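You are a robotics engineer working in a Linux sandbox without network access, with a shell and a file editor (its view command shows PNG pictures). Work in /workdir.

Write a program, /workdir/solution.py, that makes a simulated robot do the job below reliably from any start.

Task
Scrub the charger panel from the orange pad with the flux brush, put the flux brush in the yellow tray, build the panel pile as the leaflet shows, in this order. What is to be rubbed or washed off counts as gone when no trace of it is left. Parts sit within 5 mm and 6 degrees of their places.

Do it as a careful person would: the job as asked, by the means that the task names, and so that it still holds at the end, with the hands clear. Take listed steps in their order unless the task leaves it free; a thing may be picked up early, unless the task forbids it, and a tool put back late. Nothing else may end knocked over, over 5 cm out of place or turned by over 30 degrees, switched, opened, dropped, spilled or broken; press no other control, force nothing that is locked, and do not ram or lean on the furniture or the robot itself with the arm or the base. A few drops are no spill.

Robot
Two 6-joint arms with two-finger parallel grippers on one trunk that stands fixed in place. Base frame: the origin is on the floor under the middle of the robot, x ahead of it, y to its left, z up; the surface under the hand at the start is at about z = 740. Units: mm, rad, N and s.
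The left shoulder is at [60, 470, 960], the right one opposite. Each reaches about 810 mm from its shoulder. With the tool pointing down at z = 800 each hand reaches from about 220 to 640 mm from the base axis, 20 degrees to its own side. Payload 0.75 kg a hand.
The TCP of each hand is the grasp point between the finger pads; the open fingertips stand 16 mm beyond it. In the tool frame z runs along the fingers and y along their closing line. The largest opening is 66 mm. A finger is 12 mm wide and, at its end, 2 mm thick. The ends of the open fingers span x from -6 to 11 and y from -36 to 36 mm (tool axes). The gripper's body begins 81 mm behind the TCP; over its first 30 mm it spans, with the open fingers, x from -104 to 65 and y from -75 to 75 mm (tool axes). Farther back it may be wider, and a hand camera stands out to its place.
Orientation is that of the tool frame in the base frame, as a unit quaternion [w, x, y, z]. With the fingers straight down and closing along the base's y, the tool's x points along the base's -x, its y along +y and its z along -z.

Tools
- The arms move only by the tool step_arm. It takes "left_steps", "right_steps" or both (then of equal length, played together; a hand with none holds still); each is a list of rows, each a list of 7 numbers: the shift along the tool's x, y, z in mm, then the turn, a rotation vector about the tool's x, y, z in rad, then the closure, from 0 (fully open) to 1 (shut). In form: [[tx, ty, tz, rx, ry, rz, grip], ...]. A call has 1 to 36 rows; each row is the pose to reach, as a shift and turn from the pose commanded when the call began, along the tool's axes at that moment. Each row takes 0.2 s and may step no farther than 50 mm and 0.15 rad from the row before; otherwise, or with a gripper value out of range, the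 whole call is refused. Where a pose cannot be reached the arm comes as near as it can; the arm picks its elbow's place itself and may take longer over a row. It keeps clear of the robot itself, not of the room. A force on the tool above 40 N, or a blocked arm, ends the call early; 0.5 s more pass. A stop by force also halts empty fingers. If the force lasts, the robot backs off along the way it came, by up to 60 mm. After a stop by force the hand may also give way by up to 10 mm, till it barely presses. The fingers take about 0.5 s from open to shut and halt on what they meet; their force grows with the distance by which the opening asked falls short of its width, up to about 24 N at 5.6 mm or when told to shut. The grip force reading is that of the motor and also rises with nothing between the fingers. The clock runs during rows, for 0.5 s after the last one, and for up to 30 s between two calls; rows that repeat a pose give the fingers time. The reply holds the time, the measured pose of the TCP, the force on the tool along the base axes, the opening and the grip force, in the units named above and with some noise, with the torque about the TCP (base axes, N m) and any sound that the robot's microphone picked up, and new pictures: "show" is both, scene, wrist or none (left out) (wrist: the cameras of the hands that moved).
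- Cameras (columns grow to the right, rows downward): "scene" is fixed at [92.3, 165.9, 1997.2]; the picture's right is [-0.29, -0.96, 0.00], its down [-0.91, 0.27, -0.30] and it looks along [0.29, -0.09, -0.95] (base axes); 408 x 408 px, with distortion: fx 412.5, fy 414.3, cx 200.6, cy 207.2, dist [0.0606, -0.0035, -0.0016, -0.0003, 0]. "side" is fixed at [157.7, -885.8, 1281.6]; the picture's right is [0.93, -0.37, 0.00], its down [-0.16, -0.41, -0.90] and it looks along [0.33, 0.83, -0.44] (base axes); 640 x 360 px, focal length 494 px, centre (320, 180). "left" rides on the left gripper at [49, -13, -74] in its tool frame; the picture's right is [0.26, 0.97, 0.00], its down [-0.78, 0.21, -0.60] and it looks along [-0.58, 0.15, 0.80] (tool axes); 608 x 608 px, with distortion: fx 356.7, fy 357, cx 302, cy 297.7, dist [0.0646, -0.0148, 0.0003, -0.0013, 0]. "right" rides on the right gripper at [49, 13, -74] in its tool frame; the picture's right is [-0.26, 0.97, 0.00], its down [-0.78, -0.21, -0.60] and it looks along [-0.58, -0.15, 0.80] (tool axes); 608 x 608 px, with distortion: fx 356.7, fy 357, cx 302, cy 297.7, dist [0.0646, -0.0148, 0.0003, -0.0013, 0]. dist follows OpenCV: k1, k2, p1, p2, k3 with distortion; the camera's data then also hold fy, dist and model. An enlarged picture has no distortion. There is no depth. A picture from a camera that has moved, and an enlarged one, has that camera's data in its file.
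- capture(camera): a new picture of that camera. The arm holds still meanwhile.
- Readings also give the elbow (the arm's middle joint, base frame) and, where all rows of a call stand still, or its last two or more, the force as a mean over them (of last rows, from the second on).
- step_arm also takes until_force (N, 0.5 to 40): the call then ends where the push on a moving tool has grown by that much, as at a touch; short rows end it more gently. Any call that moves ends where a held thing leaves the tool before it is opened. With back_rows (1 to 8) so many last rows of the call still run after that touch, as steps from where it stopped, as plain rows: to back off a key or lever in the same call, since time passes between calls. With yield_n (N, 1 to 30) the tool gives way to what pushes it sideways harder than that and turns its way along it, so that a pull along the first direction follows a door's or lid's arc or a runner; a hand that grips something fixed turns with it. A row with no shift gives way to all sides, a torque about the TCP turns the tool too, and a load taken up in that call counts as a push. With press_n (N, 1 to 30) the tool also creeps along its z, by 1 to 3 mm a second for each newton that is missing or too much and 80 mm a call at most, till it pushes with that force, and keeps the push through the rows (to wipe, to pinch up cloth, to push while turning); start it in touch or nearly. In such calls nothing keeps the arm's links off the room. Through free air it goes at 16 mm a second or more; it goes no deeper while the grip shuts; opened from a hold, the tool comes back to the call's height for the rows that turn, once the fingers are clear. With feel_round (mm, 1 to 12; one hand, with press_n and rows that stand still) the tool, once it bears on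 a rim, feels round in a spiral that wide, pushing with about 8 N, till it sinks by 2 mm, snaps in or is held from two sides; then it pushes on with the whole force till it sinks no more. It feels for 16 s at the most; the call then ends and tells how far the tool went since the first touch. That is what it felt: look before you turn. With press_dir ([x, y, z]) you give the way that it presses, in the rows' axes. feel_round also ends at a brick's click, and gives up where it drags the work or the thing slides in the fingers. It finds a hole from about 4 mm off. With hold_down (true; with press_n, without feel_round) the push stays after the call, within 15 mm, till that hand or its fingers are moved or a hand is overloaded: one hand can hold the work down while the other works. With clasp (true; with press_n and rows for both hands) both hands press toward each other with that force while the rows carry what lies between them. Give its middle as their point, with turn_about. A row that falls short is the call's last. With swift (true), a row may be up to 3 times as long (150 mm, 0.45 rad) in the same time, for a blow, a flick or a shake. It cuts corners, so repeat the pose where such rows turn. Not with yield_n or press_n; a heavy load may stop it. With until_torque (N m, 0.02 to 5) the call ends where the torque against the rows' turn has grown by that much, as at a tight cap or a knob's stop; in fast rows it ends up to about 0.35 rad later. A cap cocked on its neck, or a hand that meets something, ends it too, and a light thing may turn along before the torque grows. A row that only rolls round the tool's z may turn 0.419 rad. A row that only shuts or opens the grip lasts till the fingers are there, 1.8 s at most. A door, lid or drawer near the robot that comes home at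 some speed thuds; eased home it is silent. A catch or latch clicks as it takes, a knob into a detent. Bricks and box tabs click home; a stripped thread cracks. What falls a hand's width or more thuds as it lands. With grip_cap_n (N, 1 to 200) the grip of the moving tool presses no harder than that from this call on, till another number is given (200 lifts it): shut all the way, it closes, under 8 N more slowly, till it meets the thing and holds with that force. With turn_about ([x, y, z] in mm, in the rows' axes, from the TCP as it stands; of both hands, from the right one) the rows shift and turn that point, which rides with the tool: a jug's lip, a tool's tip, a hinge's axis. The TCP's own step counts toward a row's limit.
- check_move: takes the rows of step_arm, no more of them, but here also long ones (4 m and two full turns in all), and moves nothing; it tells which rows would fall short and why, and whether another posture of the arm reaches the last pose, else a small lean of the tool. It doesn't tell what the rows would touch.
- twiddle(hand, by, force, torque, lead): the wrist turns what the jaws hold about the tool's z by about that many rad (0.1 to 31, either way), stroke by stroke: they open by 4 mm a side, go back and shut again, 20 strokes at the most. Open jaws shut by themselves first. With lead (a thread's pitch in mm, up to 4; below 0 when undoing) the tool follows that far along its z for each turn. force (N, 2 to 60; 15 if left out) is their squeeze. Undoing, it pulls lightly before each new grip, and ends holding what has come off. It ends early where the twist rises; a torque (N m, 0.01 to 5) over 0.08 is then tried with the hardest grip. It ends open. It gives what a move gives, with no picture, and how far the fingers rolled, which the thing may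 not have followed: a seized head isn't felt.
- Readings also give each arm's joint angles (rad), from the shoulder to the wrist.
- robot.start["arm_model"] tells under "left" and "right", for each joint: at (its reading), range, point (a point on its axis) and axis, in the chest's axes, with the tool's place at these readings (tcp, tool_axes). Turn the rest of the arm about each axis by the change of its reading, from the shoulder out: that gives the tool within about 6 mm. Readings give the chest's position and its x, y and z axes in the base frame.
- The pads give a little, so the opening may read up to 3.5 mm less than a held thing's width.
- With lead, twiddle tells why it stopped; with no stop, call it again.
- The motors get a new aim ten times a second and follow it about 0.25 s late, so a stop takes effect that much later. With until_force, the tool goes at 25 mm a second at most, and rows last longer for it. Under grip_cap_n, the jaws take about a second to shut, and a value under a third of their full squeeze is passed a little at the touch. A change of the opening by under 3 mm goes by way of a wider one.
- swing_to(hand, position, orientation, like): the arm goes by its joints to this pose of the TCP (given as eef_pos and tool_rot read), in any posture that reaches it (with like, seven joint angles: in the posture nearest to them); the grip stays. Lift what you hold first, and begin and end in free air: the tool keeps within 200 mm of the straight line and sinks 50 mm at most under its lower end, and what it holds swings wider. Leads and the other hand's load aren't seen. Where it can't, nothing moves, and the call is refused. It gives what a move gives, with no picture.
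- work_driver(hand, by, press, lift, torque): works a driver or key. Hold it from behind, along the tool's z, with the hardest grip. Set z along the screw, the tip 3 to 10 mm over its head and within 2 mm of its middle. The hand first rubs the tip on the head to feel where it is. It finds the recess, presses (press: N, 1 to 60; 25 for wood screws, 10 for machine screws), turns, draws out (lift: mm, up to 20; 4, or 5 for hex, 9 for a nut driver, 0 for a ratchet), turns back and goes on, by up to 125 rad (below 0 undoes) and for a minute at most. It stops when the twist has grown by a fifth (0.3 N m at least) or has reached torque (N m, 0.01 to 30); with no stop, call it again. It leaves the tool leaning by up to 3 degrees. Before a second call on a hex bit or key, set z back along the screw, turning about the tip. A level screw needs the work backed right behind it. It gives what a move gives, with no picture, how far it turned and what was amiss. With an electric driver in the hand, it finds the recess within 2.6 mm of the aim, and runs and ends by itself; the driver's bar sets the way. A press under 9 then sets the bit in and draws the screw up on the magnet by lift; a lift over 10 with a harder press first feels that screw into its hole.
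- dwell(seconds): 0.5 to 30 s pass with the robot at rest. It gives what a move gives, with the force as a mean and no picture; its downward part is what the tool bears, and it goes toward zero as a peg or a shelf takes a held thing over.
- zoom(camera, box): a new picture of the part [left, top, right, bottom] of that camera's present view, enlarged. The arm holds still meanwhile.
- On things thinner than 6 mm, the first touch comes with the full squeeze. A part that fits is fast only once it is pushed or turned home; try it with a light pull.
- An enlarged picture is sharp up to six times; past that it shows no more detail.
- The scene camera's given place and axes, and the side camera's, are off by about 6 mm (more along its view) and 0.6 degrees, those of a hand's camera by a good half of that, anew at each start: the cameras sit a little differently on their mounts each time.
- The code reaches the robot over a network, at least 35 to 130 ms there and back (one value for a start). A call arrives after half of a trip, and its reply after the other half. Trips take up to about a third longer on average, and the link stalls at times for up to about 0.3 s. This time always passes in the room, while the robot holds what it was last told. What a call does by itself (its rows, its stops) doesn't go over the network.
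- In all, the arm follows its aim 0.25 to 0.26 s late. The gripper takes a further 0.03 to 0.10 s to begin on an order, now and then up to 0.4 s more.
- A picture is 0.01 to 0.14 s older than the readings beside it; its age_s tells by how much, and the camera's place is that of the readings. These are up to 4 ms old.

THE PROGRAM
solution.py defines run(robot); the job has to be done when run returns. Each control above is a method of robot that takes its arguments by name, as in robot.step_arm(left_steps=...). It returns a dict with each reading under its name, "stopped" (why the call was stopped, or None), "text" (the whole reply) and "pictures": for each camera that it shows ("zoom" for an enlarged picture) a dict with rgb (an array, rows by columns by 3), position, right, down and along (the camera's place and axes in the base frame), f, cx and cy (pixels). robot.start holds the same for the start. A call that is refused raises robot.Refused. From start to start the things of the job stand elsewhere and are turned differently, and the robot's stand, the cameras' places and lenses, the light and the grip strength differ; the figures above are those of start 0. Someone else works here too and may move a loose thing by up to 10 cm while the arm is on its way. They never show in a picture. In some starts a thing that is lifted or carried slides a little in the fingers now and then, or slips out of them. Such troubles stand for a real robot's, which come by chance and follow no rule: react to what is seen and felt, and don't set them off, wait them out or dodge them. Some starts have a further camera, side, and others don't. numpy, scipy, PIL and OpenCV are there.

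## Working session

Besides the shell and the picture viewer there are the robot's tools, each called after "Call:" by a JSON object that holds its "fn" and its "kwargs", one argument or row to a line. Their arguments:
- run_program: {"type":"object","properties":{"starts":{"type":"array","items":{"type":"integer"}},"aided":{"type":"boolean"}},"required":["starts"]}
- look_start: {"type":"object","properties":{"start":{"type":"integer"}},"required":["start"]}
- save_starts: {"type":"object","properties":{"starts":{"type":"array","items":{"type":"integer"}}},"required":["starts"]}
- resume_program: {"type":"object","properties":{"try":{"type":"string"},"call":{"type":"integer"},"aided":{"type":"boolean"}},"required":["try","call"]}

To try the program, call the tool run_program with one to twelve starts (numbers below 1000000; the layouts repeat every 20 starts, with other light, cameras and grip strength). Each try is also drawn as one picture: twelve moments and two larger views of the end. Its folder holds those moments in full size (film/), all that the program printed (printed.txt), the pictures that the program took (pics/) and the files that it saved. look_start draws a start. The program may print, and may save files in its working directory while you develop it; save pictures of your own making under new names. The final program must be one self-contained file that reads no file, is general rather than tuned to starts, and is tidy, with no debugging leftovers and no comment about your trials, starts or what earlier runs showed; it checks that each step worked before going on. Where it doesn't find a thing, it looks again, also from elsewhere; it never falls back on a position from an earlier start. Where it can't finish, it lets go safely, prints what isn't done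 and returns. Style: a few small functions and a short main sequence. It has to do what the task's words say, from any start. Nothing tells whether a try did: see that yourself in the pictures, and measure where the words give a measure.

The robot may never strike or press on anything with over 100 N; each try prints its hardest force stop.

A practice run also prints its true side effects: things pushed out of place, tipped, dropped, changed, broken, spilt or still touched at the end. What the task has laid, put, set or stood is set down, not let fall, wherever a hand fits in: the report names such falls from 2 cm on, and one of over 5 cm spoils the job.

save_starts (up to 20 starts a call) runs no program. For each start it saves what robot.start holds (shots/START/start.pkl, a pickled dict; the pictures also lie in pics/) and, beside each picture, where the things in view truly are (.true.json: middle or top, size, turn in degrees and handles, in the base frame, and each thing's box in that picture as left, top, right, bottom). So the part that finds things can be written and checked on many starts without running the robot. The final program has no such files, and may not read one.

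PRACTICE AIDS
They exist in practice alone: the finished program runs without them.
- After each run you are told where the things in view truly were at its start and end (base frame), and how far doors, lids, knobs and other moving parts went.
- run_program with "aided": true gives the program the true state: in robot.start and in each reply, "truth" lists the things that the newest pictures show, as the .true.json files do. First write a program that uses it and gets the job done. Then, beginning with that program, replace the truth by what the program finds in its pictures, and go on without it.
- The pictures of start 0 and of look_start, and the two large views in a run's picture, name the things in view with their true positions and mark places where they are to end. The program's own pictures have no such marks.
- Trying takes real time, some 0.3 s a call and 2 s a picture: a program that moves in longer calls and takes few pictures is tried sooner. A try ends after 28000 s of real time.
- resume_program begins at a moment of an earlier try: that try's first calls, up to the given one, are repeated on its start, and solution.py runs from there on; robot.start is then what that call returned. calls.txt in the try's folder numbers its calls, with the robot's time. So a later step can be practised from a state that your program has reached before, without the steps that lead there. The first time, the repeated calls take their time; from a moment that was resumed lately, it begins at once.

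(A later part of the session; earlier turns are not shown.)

```bash
cd /workdir && cat src/f_* src/g_*
```

```text
# ---------------------------------------------------------------- taking and setting down

NEAR = spread((15, 15, 3), (0.7, 0.7, 8))
SLENDER = spread((15, 15, 0.3), (0.2, 0.2, 8))
IN_HAND = spread((5, 3, 5), (3, 9, 3))


@dataclass
class Hold:
    G: np.ndarray        # the tool's pose in the thing's frame
    opening: float
    widths: tuple        # the least and the most that the shut fingers may read
    cost: float


def room(arm, poses, blocks, **how):
    """The least gap on the way through these tool poses; far below zero where the arm cannot follow them."""
    path = []
    for T in poses:
        path.append(inverse(arm.hand, T))
        if path[-1] is None or np.abs(path[-1] - path[-min(2, len(path))]).max() > 1.1:
            return -1000.0
    spare = np.minimum(path - LOW, HIGH - path) * [20, 80, 32, 20, 60, 20]
    return min(arm.clearance(path, blocks, **how).min(), 5 + spare.min())


def backed(T, way):
    return T @ pose((0, 0, -way))


def clear_height(cell, T):
    """How far a thing at T has to be raised to be free of the carrier's posts, or of its neighbours."""
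    return max(35.0, BENCH + 95 - T[2, 3]) if distance(cell.one('carrier').T, T) < 130 else 35.0


def look(cell, arm, thing, sigma=None):
    """Correct a thing's pose from a picture of the hand's camera."""
    view, sigma = cell.hand_view(arm, thing), (SLENDER if thing.kind == 'brush' else NEAR) if sigma is None else sigma
    for reaches in ((12, 5, 3), (30, 14, 6, 3)):
        found = track(cell, view, [thing], sigma, reaches)
        if found.holds(min(8, len(thing.model.marks) // 6), 0.55) and travelled(thing, found.D) < 20:
            return shift([thing], found.D)
    raise Trouble(f'the {thing.kind} is not where it was')


def measure_held(cell, arm, view, frame, sigma):
    """Correct how the held thing lies in the fingers, if the picture shows it well; sigma is its freedom in the frame."""
    thing = arm.held
    for reaches in ((14, 5, 3), (38, 14, 6, 3)):
        found = fit(view, [thing], frame, sigma, neighbours(cell.things, [thing]), reaches=reaches)
        DEBUG(view, thing, found, cell)
        if found.holds(7, 0.6) and distance(found.D @ thing.T, thing.T) < 25:
            thing.T = found.D @ thing.T
            arm.in_hand = inv(arm.tool) @ thing.T
            return


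def approach(cell, arm, thing, T, opening):
    """Bring the hand to where it sees the thing and has a straight way on to T, and look."""
    blocks = cell.blocks(arm, [thing])
    options = [backed(T, 75), raised(backed(T, 45), 25), raised(T, 60), backed(T, 40), raised(T, 25)]
    arm.travel(next((V for V in options if room(arm, [V, *between(V, T, 20)], blocks, opening=opening, skip=3) > 4), T), opening=opening)
    look(cell, arm, thing)


def grasp(arm, thing, hold):
    arm.width = arm.grip(0)
    SAY('width', arm.width)
    if not hold.widths[0] <= arm.width <= hold.widths[1]:
        raise Trouble(f'the fingers missed the {thing.kind}')
    arm.held, arm.hold, arm.in_hand, arm.came_from = thing, hold, inv(arm.tool) @ thing.T, thing.T


def holding(arm):
    return arm.held is not None and arm.reading('grip_width') > 0.45 * arm.width


def check_hold(cell, arm):
    """Feel that the thing is still in the fingers and, for a panel held from above, see how it lies in them."""
    if not holding(arm):
        raise Trouble(f'the {arm.held.kind} has slipped out of the fingers')
    if arm.held.kind == 'panel' and isinstance(arm.hold, Hold):
        measure_held(cell, arm, cell.hand_view(arm, arm.held), backed(arm.tool, -10), IN_HAND)


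def check_below(cell, arm, point, kinds=('carrier', 'tray', 'pad')):
    """Make sure that what the hand has come to was not moved meanwhile, as far as that can be seen.
    A doubt that a clear look has already laid to rest is not raised again."""
    thing, in_sight = min(cell.all(*kinds), key=lambda thing: np.linalg.norm(thing.T[:3, 3] - point)), 0
    if np.linalg.norm(thing.T[:3, 3] - point) > 110:
        return
    for picture, sigma in ((lambda: cell.close_up([thing]), ON_BENCH), (lambda: cell.hand_view(arm, thing), NEAR)):
        found = track(cell, picture(), [thing], sigma, (10, 4, 3))
        if found.holds(5) and travelled(thing, found.D) < 7:
            return
        in_sight = max(in_sight, found.visible)
    if in_sight > 10 and (thing.doubted is None or distance(thing.doubted, thing.T) > 3):
        thing.doubted = thing.T
        raise Trouble(f'the {thing.kind} is not where it was')


def land(arm, T):
    """Go the last bit down to T: once more if friction holds the hand back, and easing off if it bears on something."""
    arm.glide(T, pace=0.12)
    NOTE('landed', arm, T)
    lag, push = arm.tool[2, 3] - T[2, 3], arm.reading('force')[2]
    if lag > 1 and push > 13:
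        arm.glide(raised(T, lag + 0.5), pace=0.12)
    elif lag > 2 and push < 8:
        arm.settle(inverse(arm.hand, T, SLACK), 2, 1)
    NOTE('   then', arm, T)
    return arm.tool[2, 3] - T[2, 3]


def take(cell, arm, thing, hold):
    """Take a thing from above and lift it clear."""
    approach(cell, arm, thing, raised(thing.T @ hold.G, 18), hold.opening)
    arm.glide(raised(thing.T @ hold.G, 18), within=2.5)
    look(cell, arm, thing)
    T = thing.T @ hold.G
    arm.glide(raised(T, 13), pace=0.2, within=1.2)
    if land(arm, T) > 7:
        raise Trouble(f'the fingers did not get down beside the {thing.kind}')
    grasp(arm, thing, hold)
    arm.glide(raised(T, clear_height(cell, thing.T)), pace=0.25)
    check_hold(cell, arm)


def carry(cell, arm, goal):
    """Bring the held thing over its goal."""
    arm.travel(raised(goal, clear_height(cell, goal)) @ inv(arm.in_hand))
    check_below(cell, arm, goal[:3, 3])
    check_hold(cell, arm)


def set_down(cell, arm, goal, within=0.9):
    """Lower the held thing and let go; on the way, the scene camera corrects a panel's aim."""
    height = clear_height(cell, goal)
    for top, bottom, accuracy, pace in ((height, 22, 2.5 * within, 0.3), (22, 6, within, 0.15)):
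        if arm.held.kind == 'panel':
            measure_held(cell, arm, cell.close_up([arm.held]), arm.held.T, spread((6, 6, 0.1), (0.05, 0.05, 1)))
        T = goal @ inv(arm.in_hand)
        arm.glide(raised(T, top), raised(T, bottom), pace=pace, within=accuracy)
    NOTE('over goal', arm, raised(T, 6))
    land(arm, T)
    arm.held.T, arm.held = goal, None
    arm.grip(arm.width + 8)
    arm.glide(raised(T, 14), pace=0.12)
    arm.glide(raised(T, height), pace=0.4)


def panel_holds():
    """The ways to hold a panel by one of its transformers, the tool leaning about its closing line."""
    holds = []
    for x, (closing, middle, opening, widths, cost), sign, lean in itertools.product(
            (-60, -20, 20, 60), (((1, 0, 0), (5.3, -8), 34, (16, 26), 0), ((0, 1, 0), (4, -7), 25, (12, 19), 8)), (1, -1),
            np.array([0, 12, -12, 24, -24, 32, -32, 39, -39, 46, -46]) * DEG):
        z = rot(np.multiply(closing, lean)) @ -UP
        tips = np.array([x + middle[0], middle[1], 5.5 + 6 * abs(np.sin(lean))]) + z * [5, 5, 0]
        G = axes(tips, z, np.multiply(closing, sign)) @ pose((-2.5, 0, -16))
        holds.append(Hold(G, opening, widths, cost + 25 * lean ** 2 + abs(x) / 10))
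    return holds


def neck_holds(up):
    """Holds on the slanted neck of the brush from above, the tool leaning about its closing line."""
    holds, across = [], np.array([0.56, 0.83, 0])
    for lean, side in itertools.product(np.array([0, 10, 20, 30, -8, -16, -24]) * DEG, (1, -1)):
        z = rot(-across * lean * up) @ (-UP * up)
        tips = np.array([7, -2, 0]) + z * (5.3 - 6 * np.sin(abs(lean))) / np.cos(lean)
        holds.append(Hold(axes(tips, z, across * side) @ pose((-2.5, 0, -16)), 30, (6, 16), abs(lean) * 10))
    return holds


HOLDS = {('panel', True): panel_holds(), ('brush', True): neck_holds(1), ('brush', False): neck_holds(-1)}


def holds(thing):
    return HOLDS[thing.kind, thing.kind == 'panel' or thing.T[2, 2] > 0]


def hold_costs(cell, thing, T):
    """For each arm and each hold, how cramped it is to take or set down the thing at T."""
    rooms, height = [], clear_height(cell, T)
    for arm in cell.arms:
        blocks = cell.blocks(arm, [thing])
        rooms.append([room(arm, [raised(T @ hold.G, h) for h in (0, height / 2, height)], blocks, opening=hold.opening, skip=3)
                      for hold in holds(thing)])
    return np.where(np.array(rooms) > 3, 2 * np.maximum(12 - np.array(rooms), 0), np.inf)


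def hiding_costs(cell, panel, T):
    """For each arm and each hold, a cost for hiding the panel at T from the scene camera."""
    def in_sight(arm, q):
        balls = arm.balls(q, 20)[0]
        return np.sum(np.all(np.linalg.norm(np.cross(balls[:, None, :3] - eye, rays), axis=-1) > balls[:, 3:] + 12, axis=0))

    eye = cell.scene_camera(cell.scene_error)[:3, 3]
    rays = apply(T, panel.model.marks) - eye
    rays /= np.linalg.norm(rays, axis=1, keepdims=True)
    return np.array([[0 if (q := inverse(arm.hand, T @ hold.G)) is None else max(0, 20 - in_sight(arm, q))
                      for hold in holds(panel)] for arm in cell.arms])


def best_hold(cell, thing, costs):
    """The least cost, and the arm and hold that it belongs to."""
    costs = costs + [hold.cost for hold in holds(thing)]
    arm, hold = np.unravel_index(costs.argmin(), costs.shape)
    return costs.min(), cell.arms[arm], holds(thing)[hold]


def free_spots(cell, thing):
    """Poses on the pad or the bench where the thing lies clear of everything, those between the arms first."""
    pad, shell = cell.one('pad'), thing.shell(20)
    lying = RESTING[thing.kind][int(thing.kind == 'brush' and thing.T[2, 2] < 0)]
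    on_pad = [pad.T @ flat(0, 0, yaw, PAD) for yaw in (0, np.pi) if thing.kind == 'panel']
    on_bench = [flat(x, y, yaw * DEG) @ lying for x in range(240, 660, 30) for y in range(-450, 420, 30) for yaw in range(0, 360, 30)
                if cv2.pointPolygonTest(cell.area, (x, y), True) > 30]
    for poses, without in ((on_pad, [thing, pad]), (sorted(on_bench, key=lambda T: abs(T[1, 3]) + T[0, 3] / 3), [thing])):
        back, half = cell.blocks(without=without)
        for T in poses:
            if gaps(level(apply(T, shell), 0)[None], (back[1:], half[1:]))[0] > 14 and all(
                    cv2.pointPolygonTest(cell.area, point, True) > -15 for point in apply(T, thing.shell(200))[:, :2].tolist()):
                yield T


def plan_hop(cell, thing, target):
    """The best move, as (cost, arm, hold, spot), to a free spot from which the thing can go on at the target's costs."""
    start, plans = hold_costs(cell, thing, thing.T), []
    for spot in itertools.islice(free_spots(cell, thing), 300 if np.isfinite(start).any() else 0):
        costs = hold_costs(cell, thing, spot)
        cost, arm, hold = best_hold(cell, thing, start + costs)
        cost += best_hold(cell, thing, costs + target)[0]
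        plans += [(cost, arm, hold, spot)] if cost < np.inf else []
        if len(plans) > 12:
            break
    return min(plans, key=lambda plan: plan[0], default=None)


def move(cell, thing, arm, hold, goal):
    take(cell, arm, thing, hold)
    carry(cell, arm, goal)
    set_down(cell, arm, goal)
    arm.park()


# ---------------------------------------------------------------- plates pinched at an edge

@dataclass
class Pinch:
    point: tuple         # where the fingers cross the edge, in the thing's frame
    inward: tuple        # the way from there into the plate
    span: float          # how far off the opposite support is
    sink: float          # how far below the laid plate the lower finger can go
    angle: float         # of the fingers, in the plate's plane
    side: int            # on which side of the plate the tool's y axis lies
    widths = (0.4, 6)

    def edge(self, T):
        """A frame on the edge of the plate lying at T: x into the plate, z up."""
        normal = T[:3, 2] * np.sign(T[2, 2])
        return axes(apply(T, self.point), normal, np.cross(normal, T[:3, :3] @ self.inward))

    @property
    def G(self):
        tips = np.add(self.point, np.multiply(self.inward, 14))
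        return axes(tips, rot(UP * self.angle) @ self.inward, UP * self.side) @ pose((-2.5, 0, -16))


def hinged(span, tilt, drop=0.0):
    """An edge's pose in its frame when the plate is tilted about its opposite support, which lies `drop` lower."""
    return pose((span, 0, -drop), (0, tilt, 0)) @ pose((-span, 0, drop))


def laying(pinch, G, goal, tilt, steep, height):
    """Tool poses that bring the far edge down first, then lower the near edge on the lower finger and draw out."""
    E = pinch.edge(goal)
    local = inv(E) @ goal @ G
    depth, way = apply(local, (2.5, 0, 16))[0], E[:3, 0]
    down = E @ hinged(pinch.span, tilt) @ local
    low, free = [E @ pose(tip, (0, steep, 0)) @ pose((-depth, 0, WIDE / 2)) @ local
                 for tip in ((min(depth, 14), 0, 3 - pinch.sink / 5), (min(depth, 14) / 2.5, 0, 3 - pinch.sink))]
    return [raised(down, height), down, low, free, pose(-16 * way + UP) @ free, pose(-33 * way + 45 * UP) @ free]


def best_laying(cell, arm, pinch, goal, blocks, least):
    """The flattest way to lay a plate at its goal that leaves the arm room, as (cost, tilt, steep)."""
    best, height, G = (np.inf, 0, 0), clear_height(cell, goal), pinch.G
    for tilt in np.arange(10, 51, 5) * DEG:
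        above, down = laying(pinch, G, goal, tilt, tilt, height)[:2]
        first = room(arm, [above, down], blocks, opening=0, skip=3)
        if first < 5:
            continue
        for steep in max(tilt, least) + np.arange(0, 25, 6) * DEG:
            low, *leaving = laying(pinch, G, goal, tilt, steep, height)[2:]
            gap = min(first, room(arm, [down, *between(down, low, 30, 0.2), *leaving], blocks, opening=WIDE, skip=4) + 4)
            if gap >= 5 and steep < tilt + 30 * DEG:
                best = min(best, ((tilt + steep) / DEG / 3 + 2 * max(14 - gap, 0), tilt, steep))
        if tilt / DEG / 1.5 > best[0]:
            break
    return best


def lay(cell, arm, pinch, goal, tilt, steep):
    def poses():
        return laying(pinch, inv(arm.in_hand), goal, tilt, steep, clear_height(cell, goal))

    arm.travel(poses()[0])
    check_below(cell, arm, goal[:3, 3])
    check_hold(cell, arm)
    measure_held(cell, arm, cell.close_up([arm.held]), arm.held.T, spread((12, 12, 0.4), (0.3, 0.3, 6)))
    above, down, low, free, out, away = poses()
    arm.glide(raised(above, -12), pace=0.3, within=1.0)
    NOTE('above', arm, raised(above, -12))
    for T in between(raised(above, -12), raised(down, 1), 22):
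        arm.glide(T, pace=0.15)
        NOTE('down', arm, T)
    check_hold(cell, arm)
    arm.held.T, arm.held = goal, None
    way = between(down, low, 4, 0.02)
    arm.glide(*way, openings=np.minimum(np.linspace(4, 1.3 * WIDE, len(way)), WIDE), pace=0.2)
    NOTE('low', arm, low)
    SNAP(cell, arm)
    arm.glide(free, pace=0.1)
    NOTE('free', arm, free)
    arm.glide(out, pace=0.2)
    arm.glide(away, pace=0.4)


# ---------------------------------------------------------------- sheets

SHEET_OPENING = 26.0


def sheet_goals(T):
    """The poses in which a sheet lies the same as at T."""
    return [T @ pose(turn=turn) for turn in np.vstack([np.zeros(3), np.eye(3) * np.pi])]


def drawing_out(sheet, pinch):
    """Tool poses from above the standing sheet to the pinch, and up out of the rack."""
    return [sheet.T @ pose((0, way, 0)) @ pinch.G for way in (37, 0, 58)]


def plan_sheet(cell, sheet, goal):
    """The best way to lay a sheet. The posts cannot hold the cover back, so there the finger sinks clear before it draws out."""
    plans, sink = [], 11 if sheet.kind == 'cover' else 2
    for arm in cell.arms:
        blocks = cell.blocks(arm, [sheet])
        for x, angle, side in itertools.product((0, -22, 22, -44, 44), np.array([0, -20, 20, -38, 38]) * DEG, (1, -1)):
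            pinch = Pinch((x, 93, 0), (0, -1, 0), 172, sink, angle, side)
            cost = abs(x) / 10 + abs(angle) * 10 + 2 * max(8 - room(arm, drawing_out(sheet, pinch), blocks, opening=SHEET_OPENING), 0)
            if cost + 12 > min([plan[0] for plan in plans] + [200]):
                continue
            for T in sheet_goals(goal):
                more, tilt, steep = best_laying(cell, arm, pinch, T, blocks, 22 * DEG)
                plans.append((cost + more, arm, pinch, T, tilt, steep))
    best = min(plans, key=lambda plan: plan[0], default=[np.inf])
    if best[0] == np.inf:
        raise Trouble(f'no way to bring the {sheet.kind} to the carrier')
    return best[1:]


def move_sheet(cell, sheet, goal):
    arm, pinch, goal, tilt, steep = plan_sheet(cell, sheet, goal)
    SAY(arm.hand, pinch, tilt / DEG, steep / DEG)
    arm.travel(raised(drawing_out(sheet, pinch)[0], 25), opening=SHEET_OPENING)
    look(cell, arm, sheet, spread((3, 3, 1), (0.5, 0.5, 1)))
    above, at, up = drawing_out(sheet, pinch)
    arm.glide(above, within=2)
    arm.glide(at, pace=0.25, within=2)
    NOTE('at sheet', arm, at)
    grasp(arm, sheet, pinch)
    arm.glide(up, pace=0.2)
    check_hold(cell, arm)
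    lay(cell, arm, pinch, goal, tilt, steep)
    arm.park()


# ---------------------------------------------------------------- turning a panel over

LIFT_OPENINGS = np.linspace(36, 6, 7)


def panel_pinches():
    """The places on a panel's edges where a finger fits in between the parts, with their costs."""
    long_edges = [(-43, ((-7.5, 0), (-3, -20), (-12.5, 20), (-2, -38), (-15, 38))), (43, ((7, 0), (3, -20), (9.5, 20), (-2, -40), (10, 40)))]
    sites = [((x + step, y), (0, -np.sign(y)), 86, angle) for y, ways in long_edges for x, angle in ways for step in (0, -40, 40)]
    sites += [((80, -32), (-1, 0), 160, angle) for angle in (0, -20, 20, -40)] + [((-80, 32), (1, 0), 160, angle) for angle in (0, -20, -40)]
    return [(np.hypot(*point) / 5 + abs(angle) / 4, Pinch((*point, BOARD / 2), (*inward, 0), span, 0, angle * DEG, side))
            for point, inward, span, angle in sites for side in (1, -1)]


def lifting(panel, pinch, tilt):
    """Tool poses that put the lower finger under the edge, then raise that edge about the far parts till the board lies along it."""
    E = pinch.edge(panel.T)
    local = inv(E) @ panel.T @ pinch.G
    edges = [hinged(pinch.span - 9, angle, 15)[:3, 3] for angle in np.linspace(0, tilt, len(LIFT_OPENINGS))]
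    slack = np.linspace(4.5, -1, len(edges))
    poses = [E @ pose(edge, (0, tilt, 0)) @ pose((0, 0, opening / 2 - gap)) @ local for edge, opening, gap in zip(edges, LIFT_OPENINGS, slack)]
    return [backed(poses[0], 28)] + poses


def lift_options(cell, panel):
    """The ways to pick up a panel that lies parts down, best first, as (cost, arm, pinch, tilt)."""
    options = []
    for arm in cell.arms:
        blocks = cell.blocks(arm, [panel])
        for cost, pinch in panel_pinches():
            ways = []
            for tilt in np.arange(30, 56, 5) * DEG:
                poses = lifting(panel, pinch, tilt)
                gap = room(arm, poses + [raised(poses[-1], 35)], blocks, opening=LIFT_OPENINGS[0], skip=4)
                if gap > 4:
                    ways.append((cost + tilt / DEG / 2 + 2 * max(12 - gap, 0), arm, pinch, tilt))
            options += sorted(ways, key=lambda way: way[0])[:1]
    return sorted(options, key=lambda option: option[0])


def lift_by_edge(cell, arm, panel, pinch, tilt):
    approach(cell, arm, panel, lifting(panel, pinch, tilt)[0], LIFT_OPENINGS[0])
    arm.glide(lifting(panel, pinch, tilt)[0], within=2.5)
    look(cell, arm, panel)
    near, under, *rising = lifting(panel, pinch, tilt)
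    arm.glide(backed(under, 18), pace=0.2, within=1.0)
    arm.glide(under, pace=0.15)
    NOTE('under', arm, under)
    SNAP(cell, arm)
    arm.glide(*rising, openings=LIFT_OPENINGS[1:], pace=0.15)
    NOTE('risen', arm, rising[-1])
    SNAP(cell, arm)
    grasp(arm, panel, pinch)
    arm.in_hand = inv(pinch.G)
    arm.glide(raised(arm.tool, 35), pace=0.25)
    SNAP(cell, arm)
    check_hold(cell, arm)
```

```bash
cd /workdir && cat src/h_* src/i_* src/j_*
```

```text
# ---------------------------------------------------------------- the brush

PATCHES = (-42, 0, 42)
BRISTLES = np.array([57, -31.8, 0])


def head_holds():
    """Holds on the head of the brush from its back, the tool leaning away from the handle."""
    for lean, side in itertools.product(np.array([20, 32, 45]) * DEG, (1, -1)):
        z = rot(-UP * lean) @ (0, -1, 0)
        tips = np.array([60, -11.7, 0]) + z * 8.5 * (1 - 0.35 * np.sin(lean)) / np.cos(lean)
        yield Hold(axes(tips, z, UP * side) @ pose((-2.5, 0, -16)), 34, (7, 17), lean * 5)


def meeting(cell, brush, grips):
    """The pose in the air at which both arms have most room to come to the brush, each with its (arm, hold)."""
    def space(T):
        least = np.inf
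        for arm, hold in grips:
            least = min(least, room(arm, [backed(T @ hold.G, way) for way in (0, 70)], blocks) if least > 0 else least)
        if least < 0:
            return least
        a, b = (arm.balls(inverse(arm.hand, T @ hold.G))[0] for arm, hold in grips)
        apart = np.linalg.norm(a[:, None, :3] - b[:, :3], axis=-1) - a[:, None, 3] - b[:, 3]
        return min(least, apart[-12:].min() / 4, apart[:, -12:].min() / 4)

    blocks = cell.blocks(without=[brush])
    best = max((flat(x, y, yaw * DEG, 900) @ pose(turn=(roll * DEG, 0, 0)) @ pose((-30, 0, 0)) for x in (320, 380, 440)
                for y in (-70, 0, 70) for yaw in range(0, 360, 20) for roll in (30, 45, 60, 120, 135, 150)), key=space)
    if space(best) < 8:
        raise Trouble('the hands cannot meet')
    SAY('brush meeting', twist(best), space(best))
    return best


def by_head(hold):
    return abs(hold.G[2, 1]) > 0.9


def hand_over(cell, giver, hold):
    """Pass the brush to the other hand, which takes it in this hold. The hand at its neck sees it from the side."""
    brush, taker = giver.held, cell.other(giver)
    giver.travel(meeting(cell, brush, [(giver, giver.hold), (taker, hold)]) @ inv(giver.in_hand), within=4)
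    taker.travel(backed(brush.T @ hold.G, 70), opening=hold.opening)
    for way in (45, 25):
        check_hold(cell, giver)
        measure_held(cell, giver, cell.hand_view(giver if by_head(hold) else taker, brush), backed(giver.tool, -10), IN_HAND)
        T = brush.T @ hold.G
        taker.glide(backed(T, way), within=way / 12)
    taker.glide(T, pace=0.2, within=1.5)
    NOTE('brush met', taker, T)
    SNAP(cell, taker)
    grasp(taker, brush, hold)
    taker.in_hand, taker.came_from, giver.held = inv(hold.G), giver.came_from, None
    giver.grip(giver.width + 16)
    giver.glide(backed(giver.tool, 70), pace=0.25)
    giver.park()
    check_hold(cell, taker)
    return taker


def by_the_neck(cell, arm):
    """The arm that holds the brush so that it can be laid down, after handing it back if need be."""
    return hand_over(cell, arm, cell.other(arm).hold) if by_head(arm.hold) else arm


def brushing(panel, spots, G, heading, roll):
    """Tool poses that stand the brush on spots of the panel, drawn in from its edges as far as the bristles reach out."""
    along = np.abs(panel.T[:2, :2].T @ [np.cos(heading), np.sin(heading)])
    spots = np.subtract(spots, (0, 4)) * (1 - along ** 2 * [0.35, 0.55]) + (0, 4)
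    standing = pose(turn=(np.pi / 2 + roll, 0, 0)) @ pose(-BRISTLES)
    return [flat(*apply(panel.T, (*spot, 0))[:2], heading, panel.T[2, 3]) @ standing @ G for spot in spots]


def best_brushing(cell, arm, panel, holds):
    """The hold, and the heading and roll of the brush, that leave the arm most room all over the panel, after their cost."""
    brush, best = cell.one('brush'), (np.inf, None, 0, 0)
    blocks, body = cell.blocks(arm, [brush, panel]), brush.shell()[brush.shell()[:, 1] > -20]
    spots = [(x, y) for x in np.linspace(-64, 64, 5) for y in (-26, 4, 33)]
    for roll, hold, heading in itertools.product(np.array([0, 10, -10]) * DEG, holds, np.arange(0, 360, 10) * DEG):
        poses, cost = brushing(panel, spots, hold.G, heading, roll), hold.cost + abs(roll) * 50
        gap = room(arm, poses + [raised(poses[7], 30)], blocks, opening=12, load=apply(inv(hold.G), body)) if cost < best[0] else 0
        cost += 2 * max(16 - gap, 0)
        best = (cost, hold, heading, roll) if gap > 5 and cost < best[0] else best
    return best


def tray_places(cell, up):
    """The two ways round in which the brush can lie in the middle of the tray."""
    return [cell.one('tray').T @ flat(0, 0, turn * DEG, TRAY) @ RESTING['brush'][not up] for turn in (90, -90)]


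def tray_costs(cell):
    brush = cell.one('brush')
    return np.min([hold_costs(cell, brush, T) for T in tray_places(cell, brush.T[2, 2] > 0)], axis=0)


def take_brush(cell, target):
    """Take the brush in the hold that suits the target's costs, after laying it elsewhere if that helps."""
    brush = cell.one('brush')
    cost = best_hold(cell, brush, hold_costs(cell, brush, brush.T) + target)[0]
    if cost > target.min() + 25 and (plan := plan_hop(cell, brush, target)) and plan[0] + 10 < cost:
        SAY('brush hop', cost, plan[0], plan[1].hand, twist(plan[3]))
        move(cell, brush, *plan[1:])
    cost, arm, hold = best_hold(cell, brush, hold_costs(cell, brush, brush.T) + target)
    if cost == np.inf:
        raise Trouble('no way to take the brush')
    SAY('brush', cost, arm.hand, hold.cost)
    take(cell, arm, brush, hold)
    return arm


def touch(arm, T):
    """Lower the bristles till they hold the hand back; how far below T to aim for a light pressure."""
    arm.glide(raised(T, 10), pace=0.3, within=1.5)
    for depth in range(-1, 14, 2):
        arm.glide(raised(T, -depth), pace=0.12)
        NOTE(f'touch {depth}', arm, raised(T, -depth))
        if arm.tool[2, 3] - T[2, 3] + depth > 2.7:
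            return T[2, 3] - arm.tool[2, 3] + 3
    raise Trouble('the bristles do not reach the panel')


def scrub_patches(cell, arm, panel, patches, depth):
    """Rub each patch to and fro, across the panel and along it. Pressing at least as deep as before
    sets the brush straight if it has turned in the fingers; returns that depth."""
    cost, _, *stance = best_brushing(cell, arm, panel, [arm.hold])
    if cost == np.inf:
        raise Trouble('no way to bring the brush to the panel')
    SAY('patch', patches, cost, np.array(stance) / DEG)
    across = [(-18, -26), (-18, 33), (0, 33), (0, -26), (18, -26), (18, 33)]
    along = [(22, 28), (-22, 28), (-22, 12), (22, 12), (22, -4), (-22, -4), (-22, -20), (22, -20)]
    for middle in patches:
        centre, *corners = brushing(panel, np.add([(0, 4)] + (across + along) * 2 + [(0, 4)], (middle, 0)), arm.hold.G, *stance)
        arm.travel(raised(centre, 30))
        check_below(cell, arm, panel.T[:3, 3], ['panel'])
        check_hold(cell, arm)
        depth = max(touch(arm, centre), depth - 0.3)
        SNAP(cell, arm)
        arm.glide(raised(centre, -depth), *[raised(T, -depth) for T in corners], pace=0.35)
        NOTE('scrubbed', arm, raised(centre, -depth))
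        arm.glide(raised(centre, 30))
    arm.park()
    check_hold(cell, arm)
    return depth


def dirty_patches(cell, panel, limit):
    """Where one of the panel's four like boards is browner than the cleanest of them. The pad shows through slots and edges."""
    view = cell.close_up([panel])
    if not follow_up(cell, [panel], view=view):
        raise Trouble('the panel is not where it was')
    along = np.arange(-79.75, 80, 0.5)
    boards = view.colours(apply(panel.T, grid(along, np.arange(-31.75, 38, 0.5), 0))).reshape(4, 80, -1, 3)
    plain = (boards[..., 1].min(0) > 0.6 * np.median(boards[..., 1])) & (boards.max((0, 3)) < 250)
    plain[:5] = plain[-5:] = plain[:34, 121:] = False
    smooth = np.array([cv2.GaussianBlur(board * plain[..., None], (0, 0), 5) for board in boards]) + 3
    tints = smooth[..., :2] / smooth[..., 2:]
    haze = (((tints - tints.min(0)) * [1, 3]).min(-1) * (cv2.GaussianBlur(np.float32(plain), (0, 0), 5) > 0.4)).reshape(len(along), -1)[:, 4:-6]
    SAY('haze', np.array([haze[np.abs(along - middle) < 28].max() for middle in PATCHES]) * 100)
    return [middle for middle in PATCHES if haze[np.abs(along - middle) < 28].max() > limit]


def scrub(cell):
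    """One hand picks the brush up and passes it to the other, which can hold it upright. That hand scrubs
    till no flux is seen, and then once more all over for what is too faint to see."""
    pad = cell.one('pad')
    panel = min([p for p in cell.all('panel') if p.T[2, 2] < 0], key=lambda p: distance(p.T, pad.T))
    plans = [best_brushing(cell, cell.other(giver), panel, head_holds()) for giver in cell.arms]
    over_head = [np.inf if hold.G[0, 2] < -0.15 else 0 for hold in holds(cell.one('brush'))]
    giver = take_brush(cell, np.minimum(tray_costs(cell), 40) + [[plan[0]] for plan in plans] + over_head)
    arm, dirty, depth = hand_over(cell, giver, plans[cell.arms.index(giver)][1]), PATCHES, -np.inf
    for limit in (0.045, 0.06, 0.075):
        depth = scrub_patches(cell, arm, panel, dirty, depth)
        dirty = dirty_patches(cell, panel, limit)
        if not dirty:
            return scrub_patches(cell, arm, panel, PATCHES[::-1], depth)
    raise Trouble('flux is left on the panel')


def put_brush_away(cell):
    brush, tray = cell.one('brush'), cell.one('tray')
    for _ in range(3):
        if not cell.busy_arm() and in_tray(brush, tray):
            return
        arm = by_the_neck(cell, cell.busy_arm()) if cell.busy_arm() else take_brush(cell, tray_costs(cell))
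        blocks, G = cell.blocks(arm, [brush]), arm.hold.G
        places = [T for T in tray_places(cell, G[2, 2] < 0) if room(arm, [raised(T @ G, 35), T @ G], blocks, opening=20, skip=3) > 3]
        goal = (places + [arm.came_from])[0]
        carry(cell, arm, goal)
        set_down(cell, arm, goal, 2.5)
        arm.park()
        view = cell.close_up([tray, brush])
        if not (follow_up(cell, [tray], view=view) and follow_up(cell, [brush], view=view)):
            raise Trouble('the brush does not lie where it was put')
    raise Trouble('the brush does not lie in the tray')


def in_tray(brush, tray):
    return np.all(np.abs(apply(inv(tray.T) @ brush.T, brush.model.marks)) < (49, 117, 26))


# ---------------------------------------------------------------- the pile

def leaflet():
    """The parts of the pile from the bottom up, each with its pose in the carrier."""
    floor = FLOOR
    for sheet in ('separator', 'separator', 'cover'):
        yield 'panel', pose((0, 45, floor))
        yield 'panel', pose((0, -45, floor))
        yield sheet, pose((0, 0, floor + LAYER + THICK[sheet] / 2))
        floor += LAYER + THICK[sheet]


def next_place(cell, further=0):
    """The kind of the pile's next part, or of a later one, and its pose."""
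    kind, local = list(leaflet())[len(cell.pile) + further]
    return kind, cell.one('carrier').T @ local


def plan_turning(cell, panel, target):
    """The best way to turn a panel over onto a free spot, if possible one from which it can go on to the target."""
    options, plans = lift_options(cell, panel)[:24], []
    for spot in itertools.islice(free_spots(cell, panel), 250 if options else 0):
        onward = None
        for cost, arm, pinch, lift in options:
            more, tilt, steep = best_laying(cell, arm, pinch, spot, cell.blocks(arm, [panel]), 30 * DEG)
            if more < np.inf:
                onward = onward or min(best_hold(cell, panel, hold_costs(cell, panel, spot) + target)[0], 80)
                plans.append((cost + more + onward, onward < 80, arm, pinch, lift, spot, tilt, steep))
        if sum(plan[1] for plan in plans) > 12:
            break
    return min(plans, key=lambda plan: plan[0])[2:] if plans else None


def turn_over(cell, panel, arm, pinch, lift, spot, tilt, steep):
    SAY('turn', arm.hand, pinch, lift / DEG, twist(spot), tilt / DEG, steep / DEG)
    lift_by_edge(cell, arm, panel, pinch, lift)
    lay(cell, arm, pinch, spot, tilt, steep)
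    arm.park()
    if not follow_up(cell, [panel]):
        raise Trouble('the panel does not lie where it was laid')


def choose(cell, loose, goals):
    """The next thing to do to fill one of the places with a loose panel, as (function, panel, further arguments).
    First comes a panel that lies on others or off its place in the carrier."""
    def nearest(panel):
        return min(goals, key=lambda goal: distance(panel.T, goal))

    astray = [p for p in loose if in_carrier(cell, p) or p.T[2, 3] > BENCH + PAD + 4 + PANEL * (p.T[2, 2] < 0)]
    astray = sorted(astray, key=lambda p: 10 * apply(p.T, p.shell())[:, 2].max() + distance(p.T, nearest(p)))[-1:]
    goal = nearest(astray[0]) if astray else goals[0]
    across = raised(goal, 20) @ pose((0, -2 * apply(inv(cell.one('carrier').T), goal[:3, 3])[1], 0))
    face_up, plans = [panel for panel in astray or loose if panel.T[2, 2] > 0], []
    hiding = hiding_costs(cell, loose[0], goal)
    for panel in face_up:
        start = hold_costs(cell, panel, panel.T)
        cost, arm, hold = best_hold(cell, panel, start + hold_costs(cell, panel, goal) + hiding)
        plans.append((cost + 15 * np.isfinite(start + hold_costs(cell, panel, across)).any(), panel, arm, hold, goal))
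    if plans and min(plan[0] for plan in plans) < np.inf:
        return move, *min(plans, key=lambda plan: plan[0])[1:]
    target = hold_costs(cell, (astray or loose)[0], goal) + hiding
    for panel in [panel for panel in astray or loose if panel not in face_up]:
        if plan := plan_turning(cell, panel, target):
            return turn_over, panel, *plan
    for panel in face_up:
        if plan := plan_hop(cell, panel, target):
            return move, panel, *plan[1:]
    raise Trouble('no way to bring a panel to the carrier')


def in_carrier(cell, thing):
    return distance(thing.T, cell.one('carrier').T) < 130


def in_place(thing, goal, within):
    offs = [twist(inv(T) @ thing.T) for T in ([goal] if thing.kind == 'panel' else sheet_goals(goal))]
    return any(np.linalg.norm(off[:3]) < within and np.linalg.norm(off[3:]) < 2 * DEG for off in offs)


def look_into_carrier(cell):
    """See from above where the carrier is, and the parts on top of the pile."""
    carrier = cell.one('carrier')
    view = cell.close_up([carrier])
    for things in [[carrier] + cell.pile] + [[part] for part in cell.but(cell.pile) if part.kind in RESTING and in_carrier(cell, part)]:
        if not follow_up(cell, things, view):
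            raise Trouble(f'the {things[0].kind} is not where it was')
        SAY('off', things[0].kind, twist(inv(carrier.T) @ things[0].T) / spread(1, 1))
    TRUE(cell)


def add_panels(cell):
    """Lay two panels side by side; one that lies off its place is taken up and laid again."""
    for turn in range(10):
        loose, places = [panel for panel in cell.all('panel') if panel not in cell.pile], [next_place(cell, k)[1] for k in (0, 1)]
        laid = [next((panel for panel in loose if in_place(panel, T, min(2.8 + turn / 5, 4))), None) for T in places]
        if all(laid):
            return cell.pile.extend(laid)
        action, panel, *arguments = choose(cell, [p for p in loose if p not in laid], [T for T, p in zip(places, laid) if not p])
        SAY('next', action.__name__, twist(panel.T).round(1), [a.hand if isinstance(a, Arm) else round(a.cost) if isinstance(a, Hold) else '' for a in arguments])
        action(cell, panel, *arguments)
        look_into_carrier(cell)
    raise Trouble('the panels do not lie in their places')


def add_sheet(cell):
    kind, goal = next_place(cell)
    sheet = min([sheet for sheet in cell.all(kind) if sheet not in cell.pile], key=lambda sheet: distance(sheet.T, goal))
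    if not in_carrier(cell, sheet):
        move_sheet(cell, sheet, goal)
    look_into_carrier(cell)
    if not in_place(sheet, next_place(cell)[1], 4.5):
        raise Trouble(f'the {kind} does not lie in its place')
    cell.pile.append(sheet)


# ---------------------------------------------------------------- the job

def prepare(cell):
    for arm in cell.arms:
        stow(arm)
    calibrate(cell, survey(cell))


def last_look(cell):
    refresh(cell)
    put_brush_away(cell)


def forget(arm):
    """What has slipped out of the fingers is first looked for where it was taken."""
    if arm.held:
        arm.held.T, arm.held = arm.came_from, None


def withdraw(cell, arm):
    """Take the hand out of its work and out of the picture, with whatever it still holds well."""
    if np.abs(arm.q - PARKED).max() < 0.15:
        return
    if holding(arm):
        way = [raised(arm.tool, height) for height in (60, 30)]
    else:
        forget(arm)
        arm.grip(min(WIDE, max(arm.opening, arm.reading('grip_width') + 8)))
        way = [backed(arm.tool, length) for length in (35, 20)]
    for T in [T for T in way if inverse(arm.hand, T, SLACK) is not None][:1]:
        arm.glide(T, pace=0.2)
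    arm.park()


def put_down(cell, arm):
    """Set what the hand holds back where it came from; lay a pinched plate flat in the next best place."""
    if isinstance(arm.hold, Hold):
        arm = by_the_neck(cell, arm) if arm.held.kind == 'brush' else arm
        carry(cell, arm, arm.came_from)
        return set_down(cell, arm, arm.came_from)
    is_panel, blocks = arm.held.kind == 'panel', cell.blocks(arm, [arm.held])
    for goal in free_spots(cell, arm.held) if is_panel else sheet_goals(next_place(cell)[1]):
        cost, tilt, steep = best_laying(cell, arm, arm.hold, goal, blocks, (30 if is_panel else 22) * DEG)
        if cost < np.inf:
            return lay(cell, arm, arm.hold, goal, tilt, steep)
    raise Trouble(f'no place to lay the {arm.held.kind} down')


def recover(cell):
    """Look at everything anew, and end with empty hands out of the way."""
    for arm in sorted(cell.arms, key=holding):
        withdraw(cell, arm)
    try:
        if cell.calibrated:
            refresh(cell)
    finally:
        for arm in cell.arms:
            if holding(arm):
                put_down(cell, arm)
            forget(arm)
        for arm in cell.arms:
            arm.park()


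def persist(cell, step, tries=5):
    """Do a step, and begin it again after a trouble; tells whether it got done."""
    for attempt in range(tries + 1):
        try:
            if attempt:
                recover(cell)
            if attempt < tries:
                step(cell)
                return True
        except Trouble as trouble:
            print(f'Trouble: {trouble}.')
    return False


def run(robot):
    cell = Cell(robot)
    steps = [(prepare, 'finding the things'), (scrub, 'scrubbing the panel'), (put_brush_away, 'putting the brush in the tray')]
    for layer, sheet in (('lowest', 'first separator'), ('middle', 'second separator'), ('top', 'cover')):
        steps += [(add_panels, f'laying the {layer} panels'), (add_sheet, f'laying the {sheet}')]
    steps.append((last_look, 'checking that all has stayed in its place'))
    for number, (step, _) in enumerate(steps):
        STEP(cell, number)
        if not persist(cell, step):
            return print('Not done:', '; '.join(name for _, name in steps[number:]))
    print('The panel is scrubbed, the brush lies in the tray and the pile is built.')
```

```bash
cd /workdir && cat dev/t22.py && cat dev/t10.py && cat dev/world.py && cat dev/brief.sh && ls runs
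```

```text
import sys,re,json,glob; sys.path.insert(0,'/workdir/dev')
from world import *
from PIL import Image
S.DEBUG=lambda *a: None; S.SAY=lambda *a: None
def replay(run,first_look=4,skip=0):
    d=f'/workdir/runs/{run}'; s=pickle.load(open(f'{d}/state0.pkl','rb'))
    class R:
        class Refused(Exception): pass
        start=dict(s['reply'],pictures={k:s['plain']['scene'] for k in('scene','left','right')})
    c=Cell(R); c.reply=dict(R.start)
    for a,x in zip(c.arms,s['arms']): a.mount=x['mount']
    sights=[]
    for k in range(first_look,first_look+5):
        rgb,K,C,hid,kind,T,_=pickle.load(open(f'{d}/look{k:03d}.pkl','rb')); assert kind=='panel'
        t=Thing(kind,T); c.things.append(t); sights.append(([t],View(rgb,K,C,hid)))
    calls=[l.split() for l in open(f'{d}/log.txt')]
    qs=[(l.split()[2],np.array(eval(re.search(r'q=(\[.*?\])',l).group(1)))) for l in open(f'{d}/log.txt')]
    pics={h:sorted(glob.glob(f'{d}/pics/*_{h}.json'))[1+(skip if h=='left' else 0):] for h in('left','right')}
    def capture(camera):
        f=pics[camera].pop(0); p=json.load(open(f)); p['rgb']=np.array(Image.open(f[:-4]+'png').convert('RGB'))
        a=c.arms[camera=='right']
        q=min([q for h,q in qs if h==camera],key=lambda q:np.linalg.norm((forward(camera,np.delete(q,2))@a.mount)[:3,3]-p['position']))
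        c.reply[f'{camera}_joint angles']=q; c.reply[f'{camera}_grip_width']=66
        return dict(pictures={camera:p})
    R.capture=staticmethod(capture)
    S.viewpoints=lambda cell,arm,n:[None]*n; S.find_furniture=lambda c:None
    for a in c.arms: a.travel=lambda q:None; a.park=lambda:None
    f0=S.fit
    def spy(view,things,frame,sigma,*a,**k):
        r=f0(view,things,frame,sigma,*a,**k)
        if len(things)>1: print('  fit',r.good,r.visible,(twist(inv(frame)@r.D@frame)/spread(1,1)).round(1))
        return r
    S.fit=spy; a0=S.adjust
    def adj(*a): a0(*a); print(' adjust',(c.scene_error/spread(1,1)).round(1),(c.arms[0].errors[:6]/DEG).round(1),(c.arms[1].errors[:6]/DEG).round(1))
    S.adjust=adj
    try: S.calibrate(c,sights)
    except Trouble as e: print(e)
    S.fit=f0; S.adjust=a0
    s1=pickle.load(open(f'{d}/state1.pkl','rb')); print('run got',(s1['plain']['scene_error']/spread(1,1)).round(1),[(x['errors'][:6]/DEG).round(1) for x in s1['arms']])
if __name__=='__main__':
    for r in sys.argv[1:]: replay(r)
from world import *
import time
def dry(n):
    c=world(n); t0=time.time(); out=[]
    S.SAY=lambda *a: None
    def fake_move(cell,thing,arm,hold,T):
        inside=distance(T,c.one('carrier').T)<130
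        out.append(f"{arm.hand[0].upper()}{hold.cost:.0f}"+(f"h{hiding_costs(c,thing,T)[c.arms.index(arm),[h is hold for h in holds(thing)].index(True)]}" if inside else f'hop({T[0,3]:.0f},{T[1,3]:.0f},{yaw_of(T)/DEG:.0f})')); thing.T=T
    def fake_turn(cell,pn,arm,pinch,lift,T,tilt,steep):
        pn.T=T; out.append(f"FLIP{arm.hand[0].upper()}({pinch.point[0]:.0f},{pinch.point[1]:.0f})->({T[0,3]:.0f},{T[1,3]:.0f},{yaw_of(T)/DEG:.0f})")
    def fake_sheet(cell,s,goal):
        arm,pinch,T,tilt,steep=plan_sheet(c,s,goal); out.append(f"<{arm.hand[0]} x{pinch.point[0]} a{pinch.angle/DEG:.0f} {tilt/DEG:.0f},{steep/DEG:.0f}>"); s.T=goal
    S.move=fake_move; S.turn_over=fake_turn; S.move_sheet=fake_sheet; S.look_into_carrier=lambda c:None
    c.one('brush').T=tray_places(c,True)[0]
    try:
        for _ in range(3): add_panels(c); add_sheet(c)
    except Trouble as e: out.append(str(e).upper())
    print(n,' '.join(out),f'{time.time()-t0:.0f}s',flush=True)
for n in sys.argv[1:]: dry(int(n))
import sys, json, glob
sys.path.insert(0,'/workdir/dev')
from fake import *
class Still:
    class Refused(Exception): pass
    def __init__(s,n):
        s.start=pickle.load(open(f'/workdir/shots/{n}/start.pkl','rb'))
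def set_q(cell,arm,q):
    cell.reply[f'{arm.hand}_joint angles']=np.insert(q-arm.errors[:6],2,0); arm.sent=q
def world(n):
    r=Still(n); cell=Cell(r); cell.reply=dict(r.start)
    for a in cell.arms: set_q(cell,a,PARKED)
    seen=[]
    for f in glob.glob(f'/workdir/shots/{n}/pics/*.true.json'):
        for t in json.load(open(f))['things']:
            if 'centre' in t and not any(u['name']==t['name'] and u['centre']==t['centre'] for u in seen): seen.append(t)
    def T(t,z=BENCH): return flat(*t['centre'][:2],t['yaw']*DEG,z)
    for t in seen:
        nm=t['name']
        if nm=='charger panel': cell.things.append(Thing('panel',T(t) if t['tilt']<90 else T(t)@raised(PARTS_DOWN,PAD)))
        if nm=='panel carrier': cell.things.append(Thing('carrier',T(t)))
        if nm=='flux brush': cell.things.append(Thing('brush',T(t)@ON_ITS_SIDE))
        if nm=='yellow tray': cell.things.append(Thing('tray',T(t)))
        if nm=='orange pad': cell.things.append(Thing('pad',T(t)))
        if nm=='leaflet': cell.things.append(Thing('leaflet',T(t)@LEANING))
        if nm=='cardboard cover': cell.things+=place(RACK,flat(*t['centre'][:2],(t['yaw']-90)*DEG)@pose((40,0,0)))
    if not cell.all('pad'):
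        p=[t for t in cell.all('panel') if t.T[2,2]<0][0]; cell.things.append(Thing('pad',flat(*p.T[:2,3],yaw_of(p.T))))
    middle=np.mean([t.T[:2,3] for t in cell.all('panel','carrier')],axis=0)
    if not cell.all('tray'): cell.things.append(Thing('tray',flat(middle[0]+60,middle[1]-470,-90*DEG)))
    if not cell.all('leaflet'): cell.things.append(Thing('leaflet',flat(middle[0]+275,middle[1]-60,-90*DEG)@LEANING))
    cell.scene_view=lambda points: View.of(cell.scene,camera_pose(cell.scene))
    find_furniture(cell)
    cell.area = cv2.convexHull(np.float32(np.vstack([apply(t.T, t.shell())[:, :2] for t in cell.but(cell.all('leaflet'))])))
    return cell
if __name__=='__main__':
    for n in range(20):
        c=world(n)
        print(n,' '.join(f"{t.kind[:2]}{'v' if t.kind=='panel' and t.T[2,2]<0 else ''}({t.T[0,3]:.0f},{t.T[1,3]:.0f},{yaw_of(t.T)/DEG:.0f})" for k in ('carrier','panel','brush','holder') for t in c.all(k)))
#!/bin/sh
# brief.sh RUN: the main lines of a try
grep -E "^(=====|Trouble|Not done|The panel|haze|off |brush|patch|turn|next|SOUND|left Pinch|right Pinch|Traceback|[A-Za-z]*Error)" /workdir/runs/$1/printed.txt | sed 's/np.float64//g; s/np.int64//g; s/99999999*/9/g; s/00000000*[0-9]*//g; s/  */ /g' | cut -c1-${2:-130}
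002_start0
003_start0
004_start0
005_start0
006_start0
007_start0
008_start0
008_start1
008_start2
008_start3
009_start0
010_start0
011_start0
012_start0
013_start0
014_start0
015_start0
016_start0
017_start0
018_start0
019_start0
020_start0
021_start0
022_start0
023_start2
024_start2
025_start2
026_start2
027_start2
028_start2
029_start24
030_start24
031_start21
031_start44
032_start44
033_start23
033_start26
033_start30
033_start31
034_start25
034_start38
034_start39
034_start46
034_start50
034_start51
035_start27
035_start28
035_start29
035_start40
035_start41
035_start42
```

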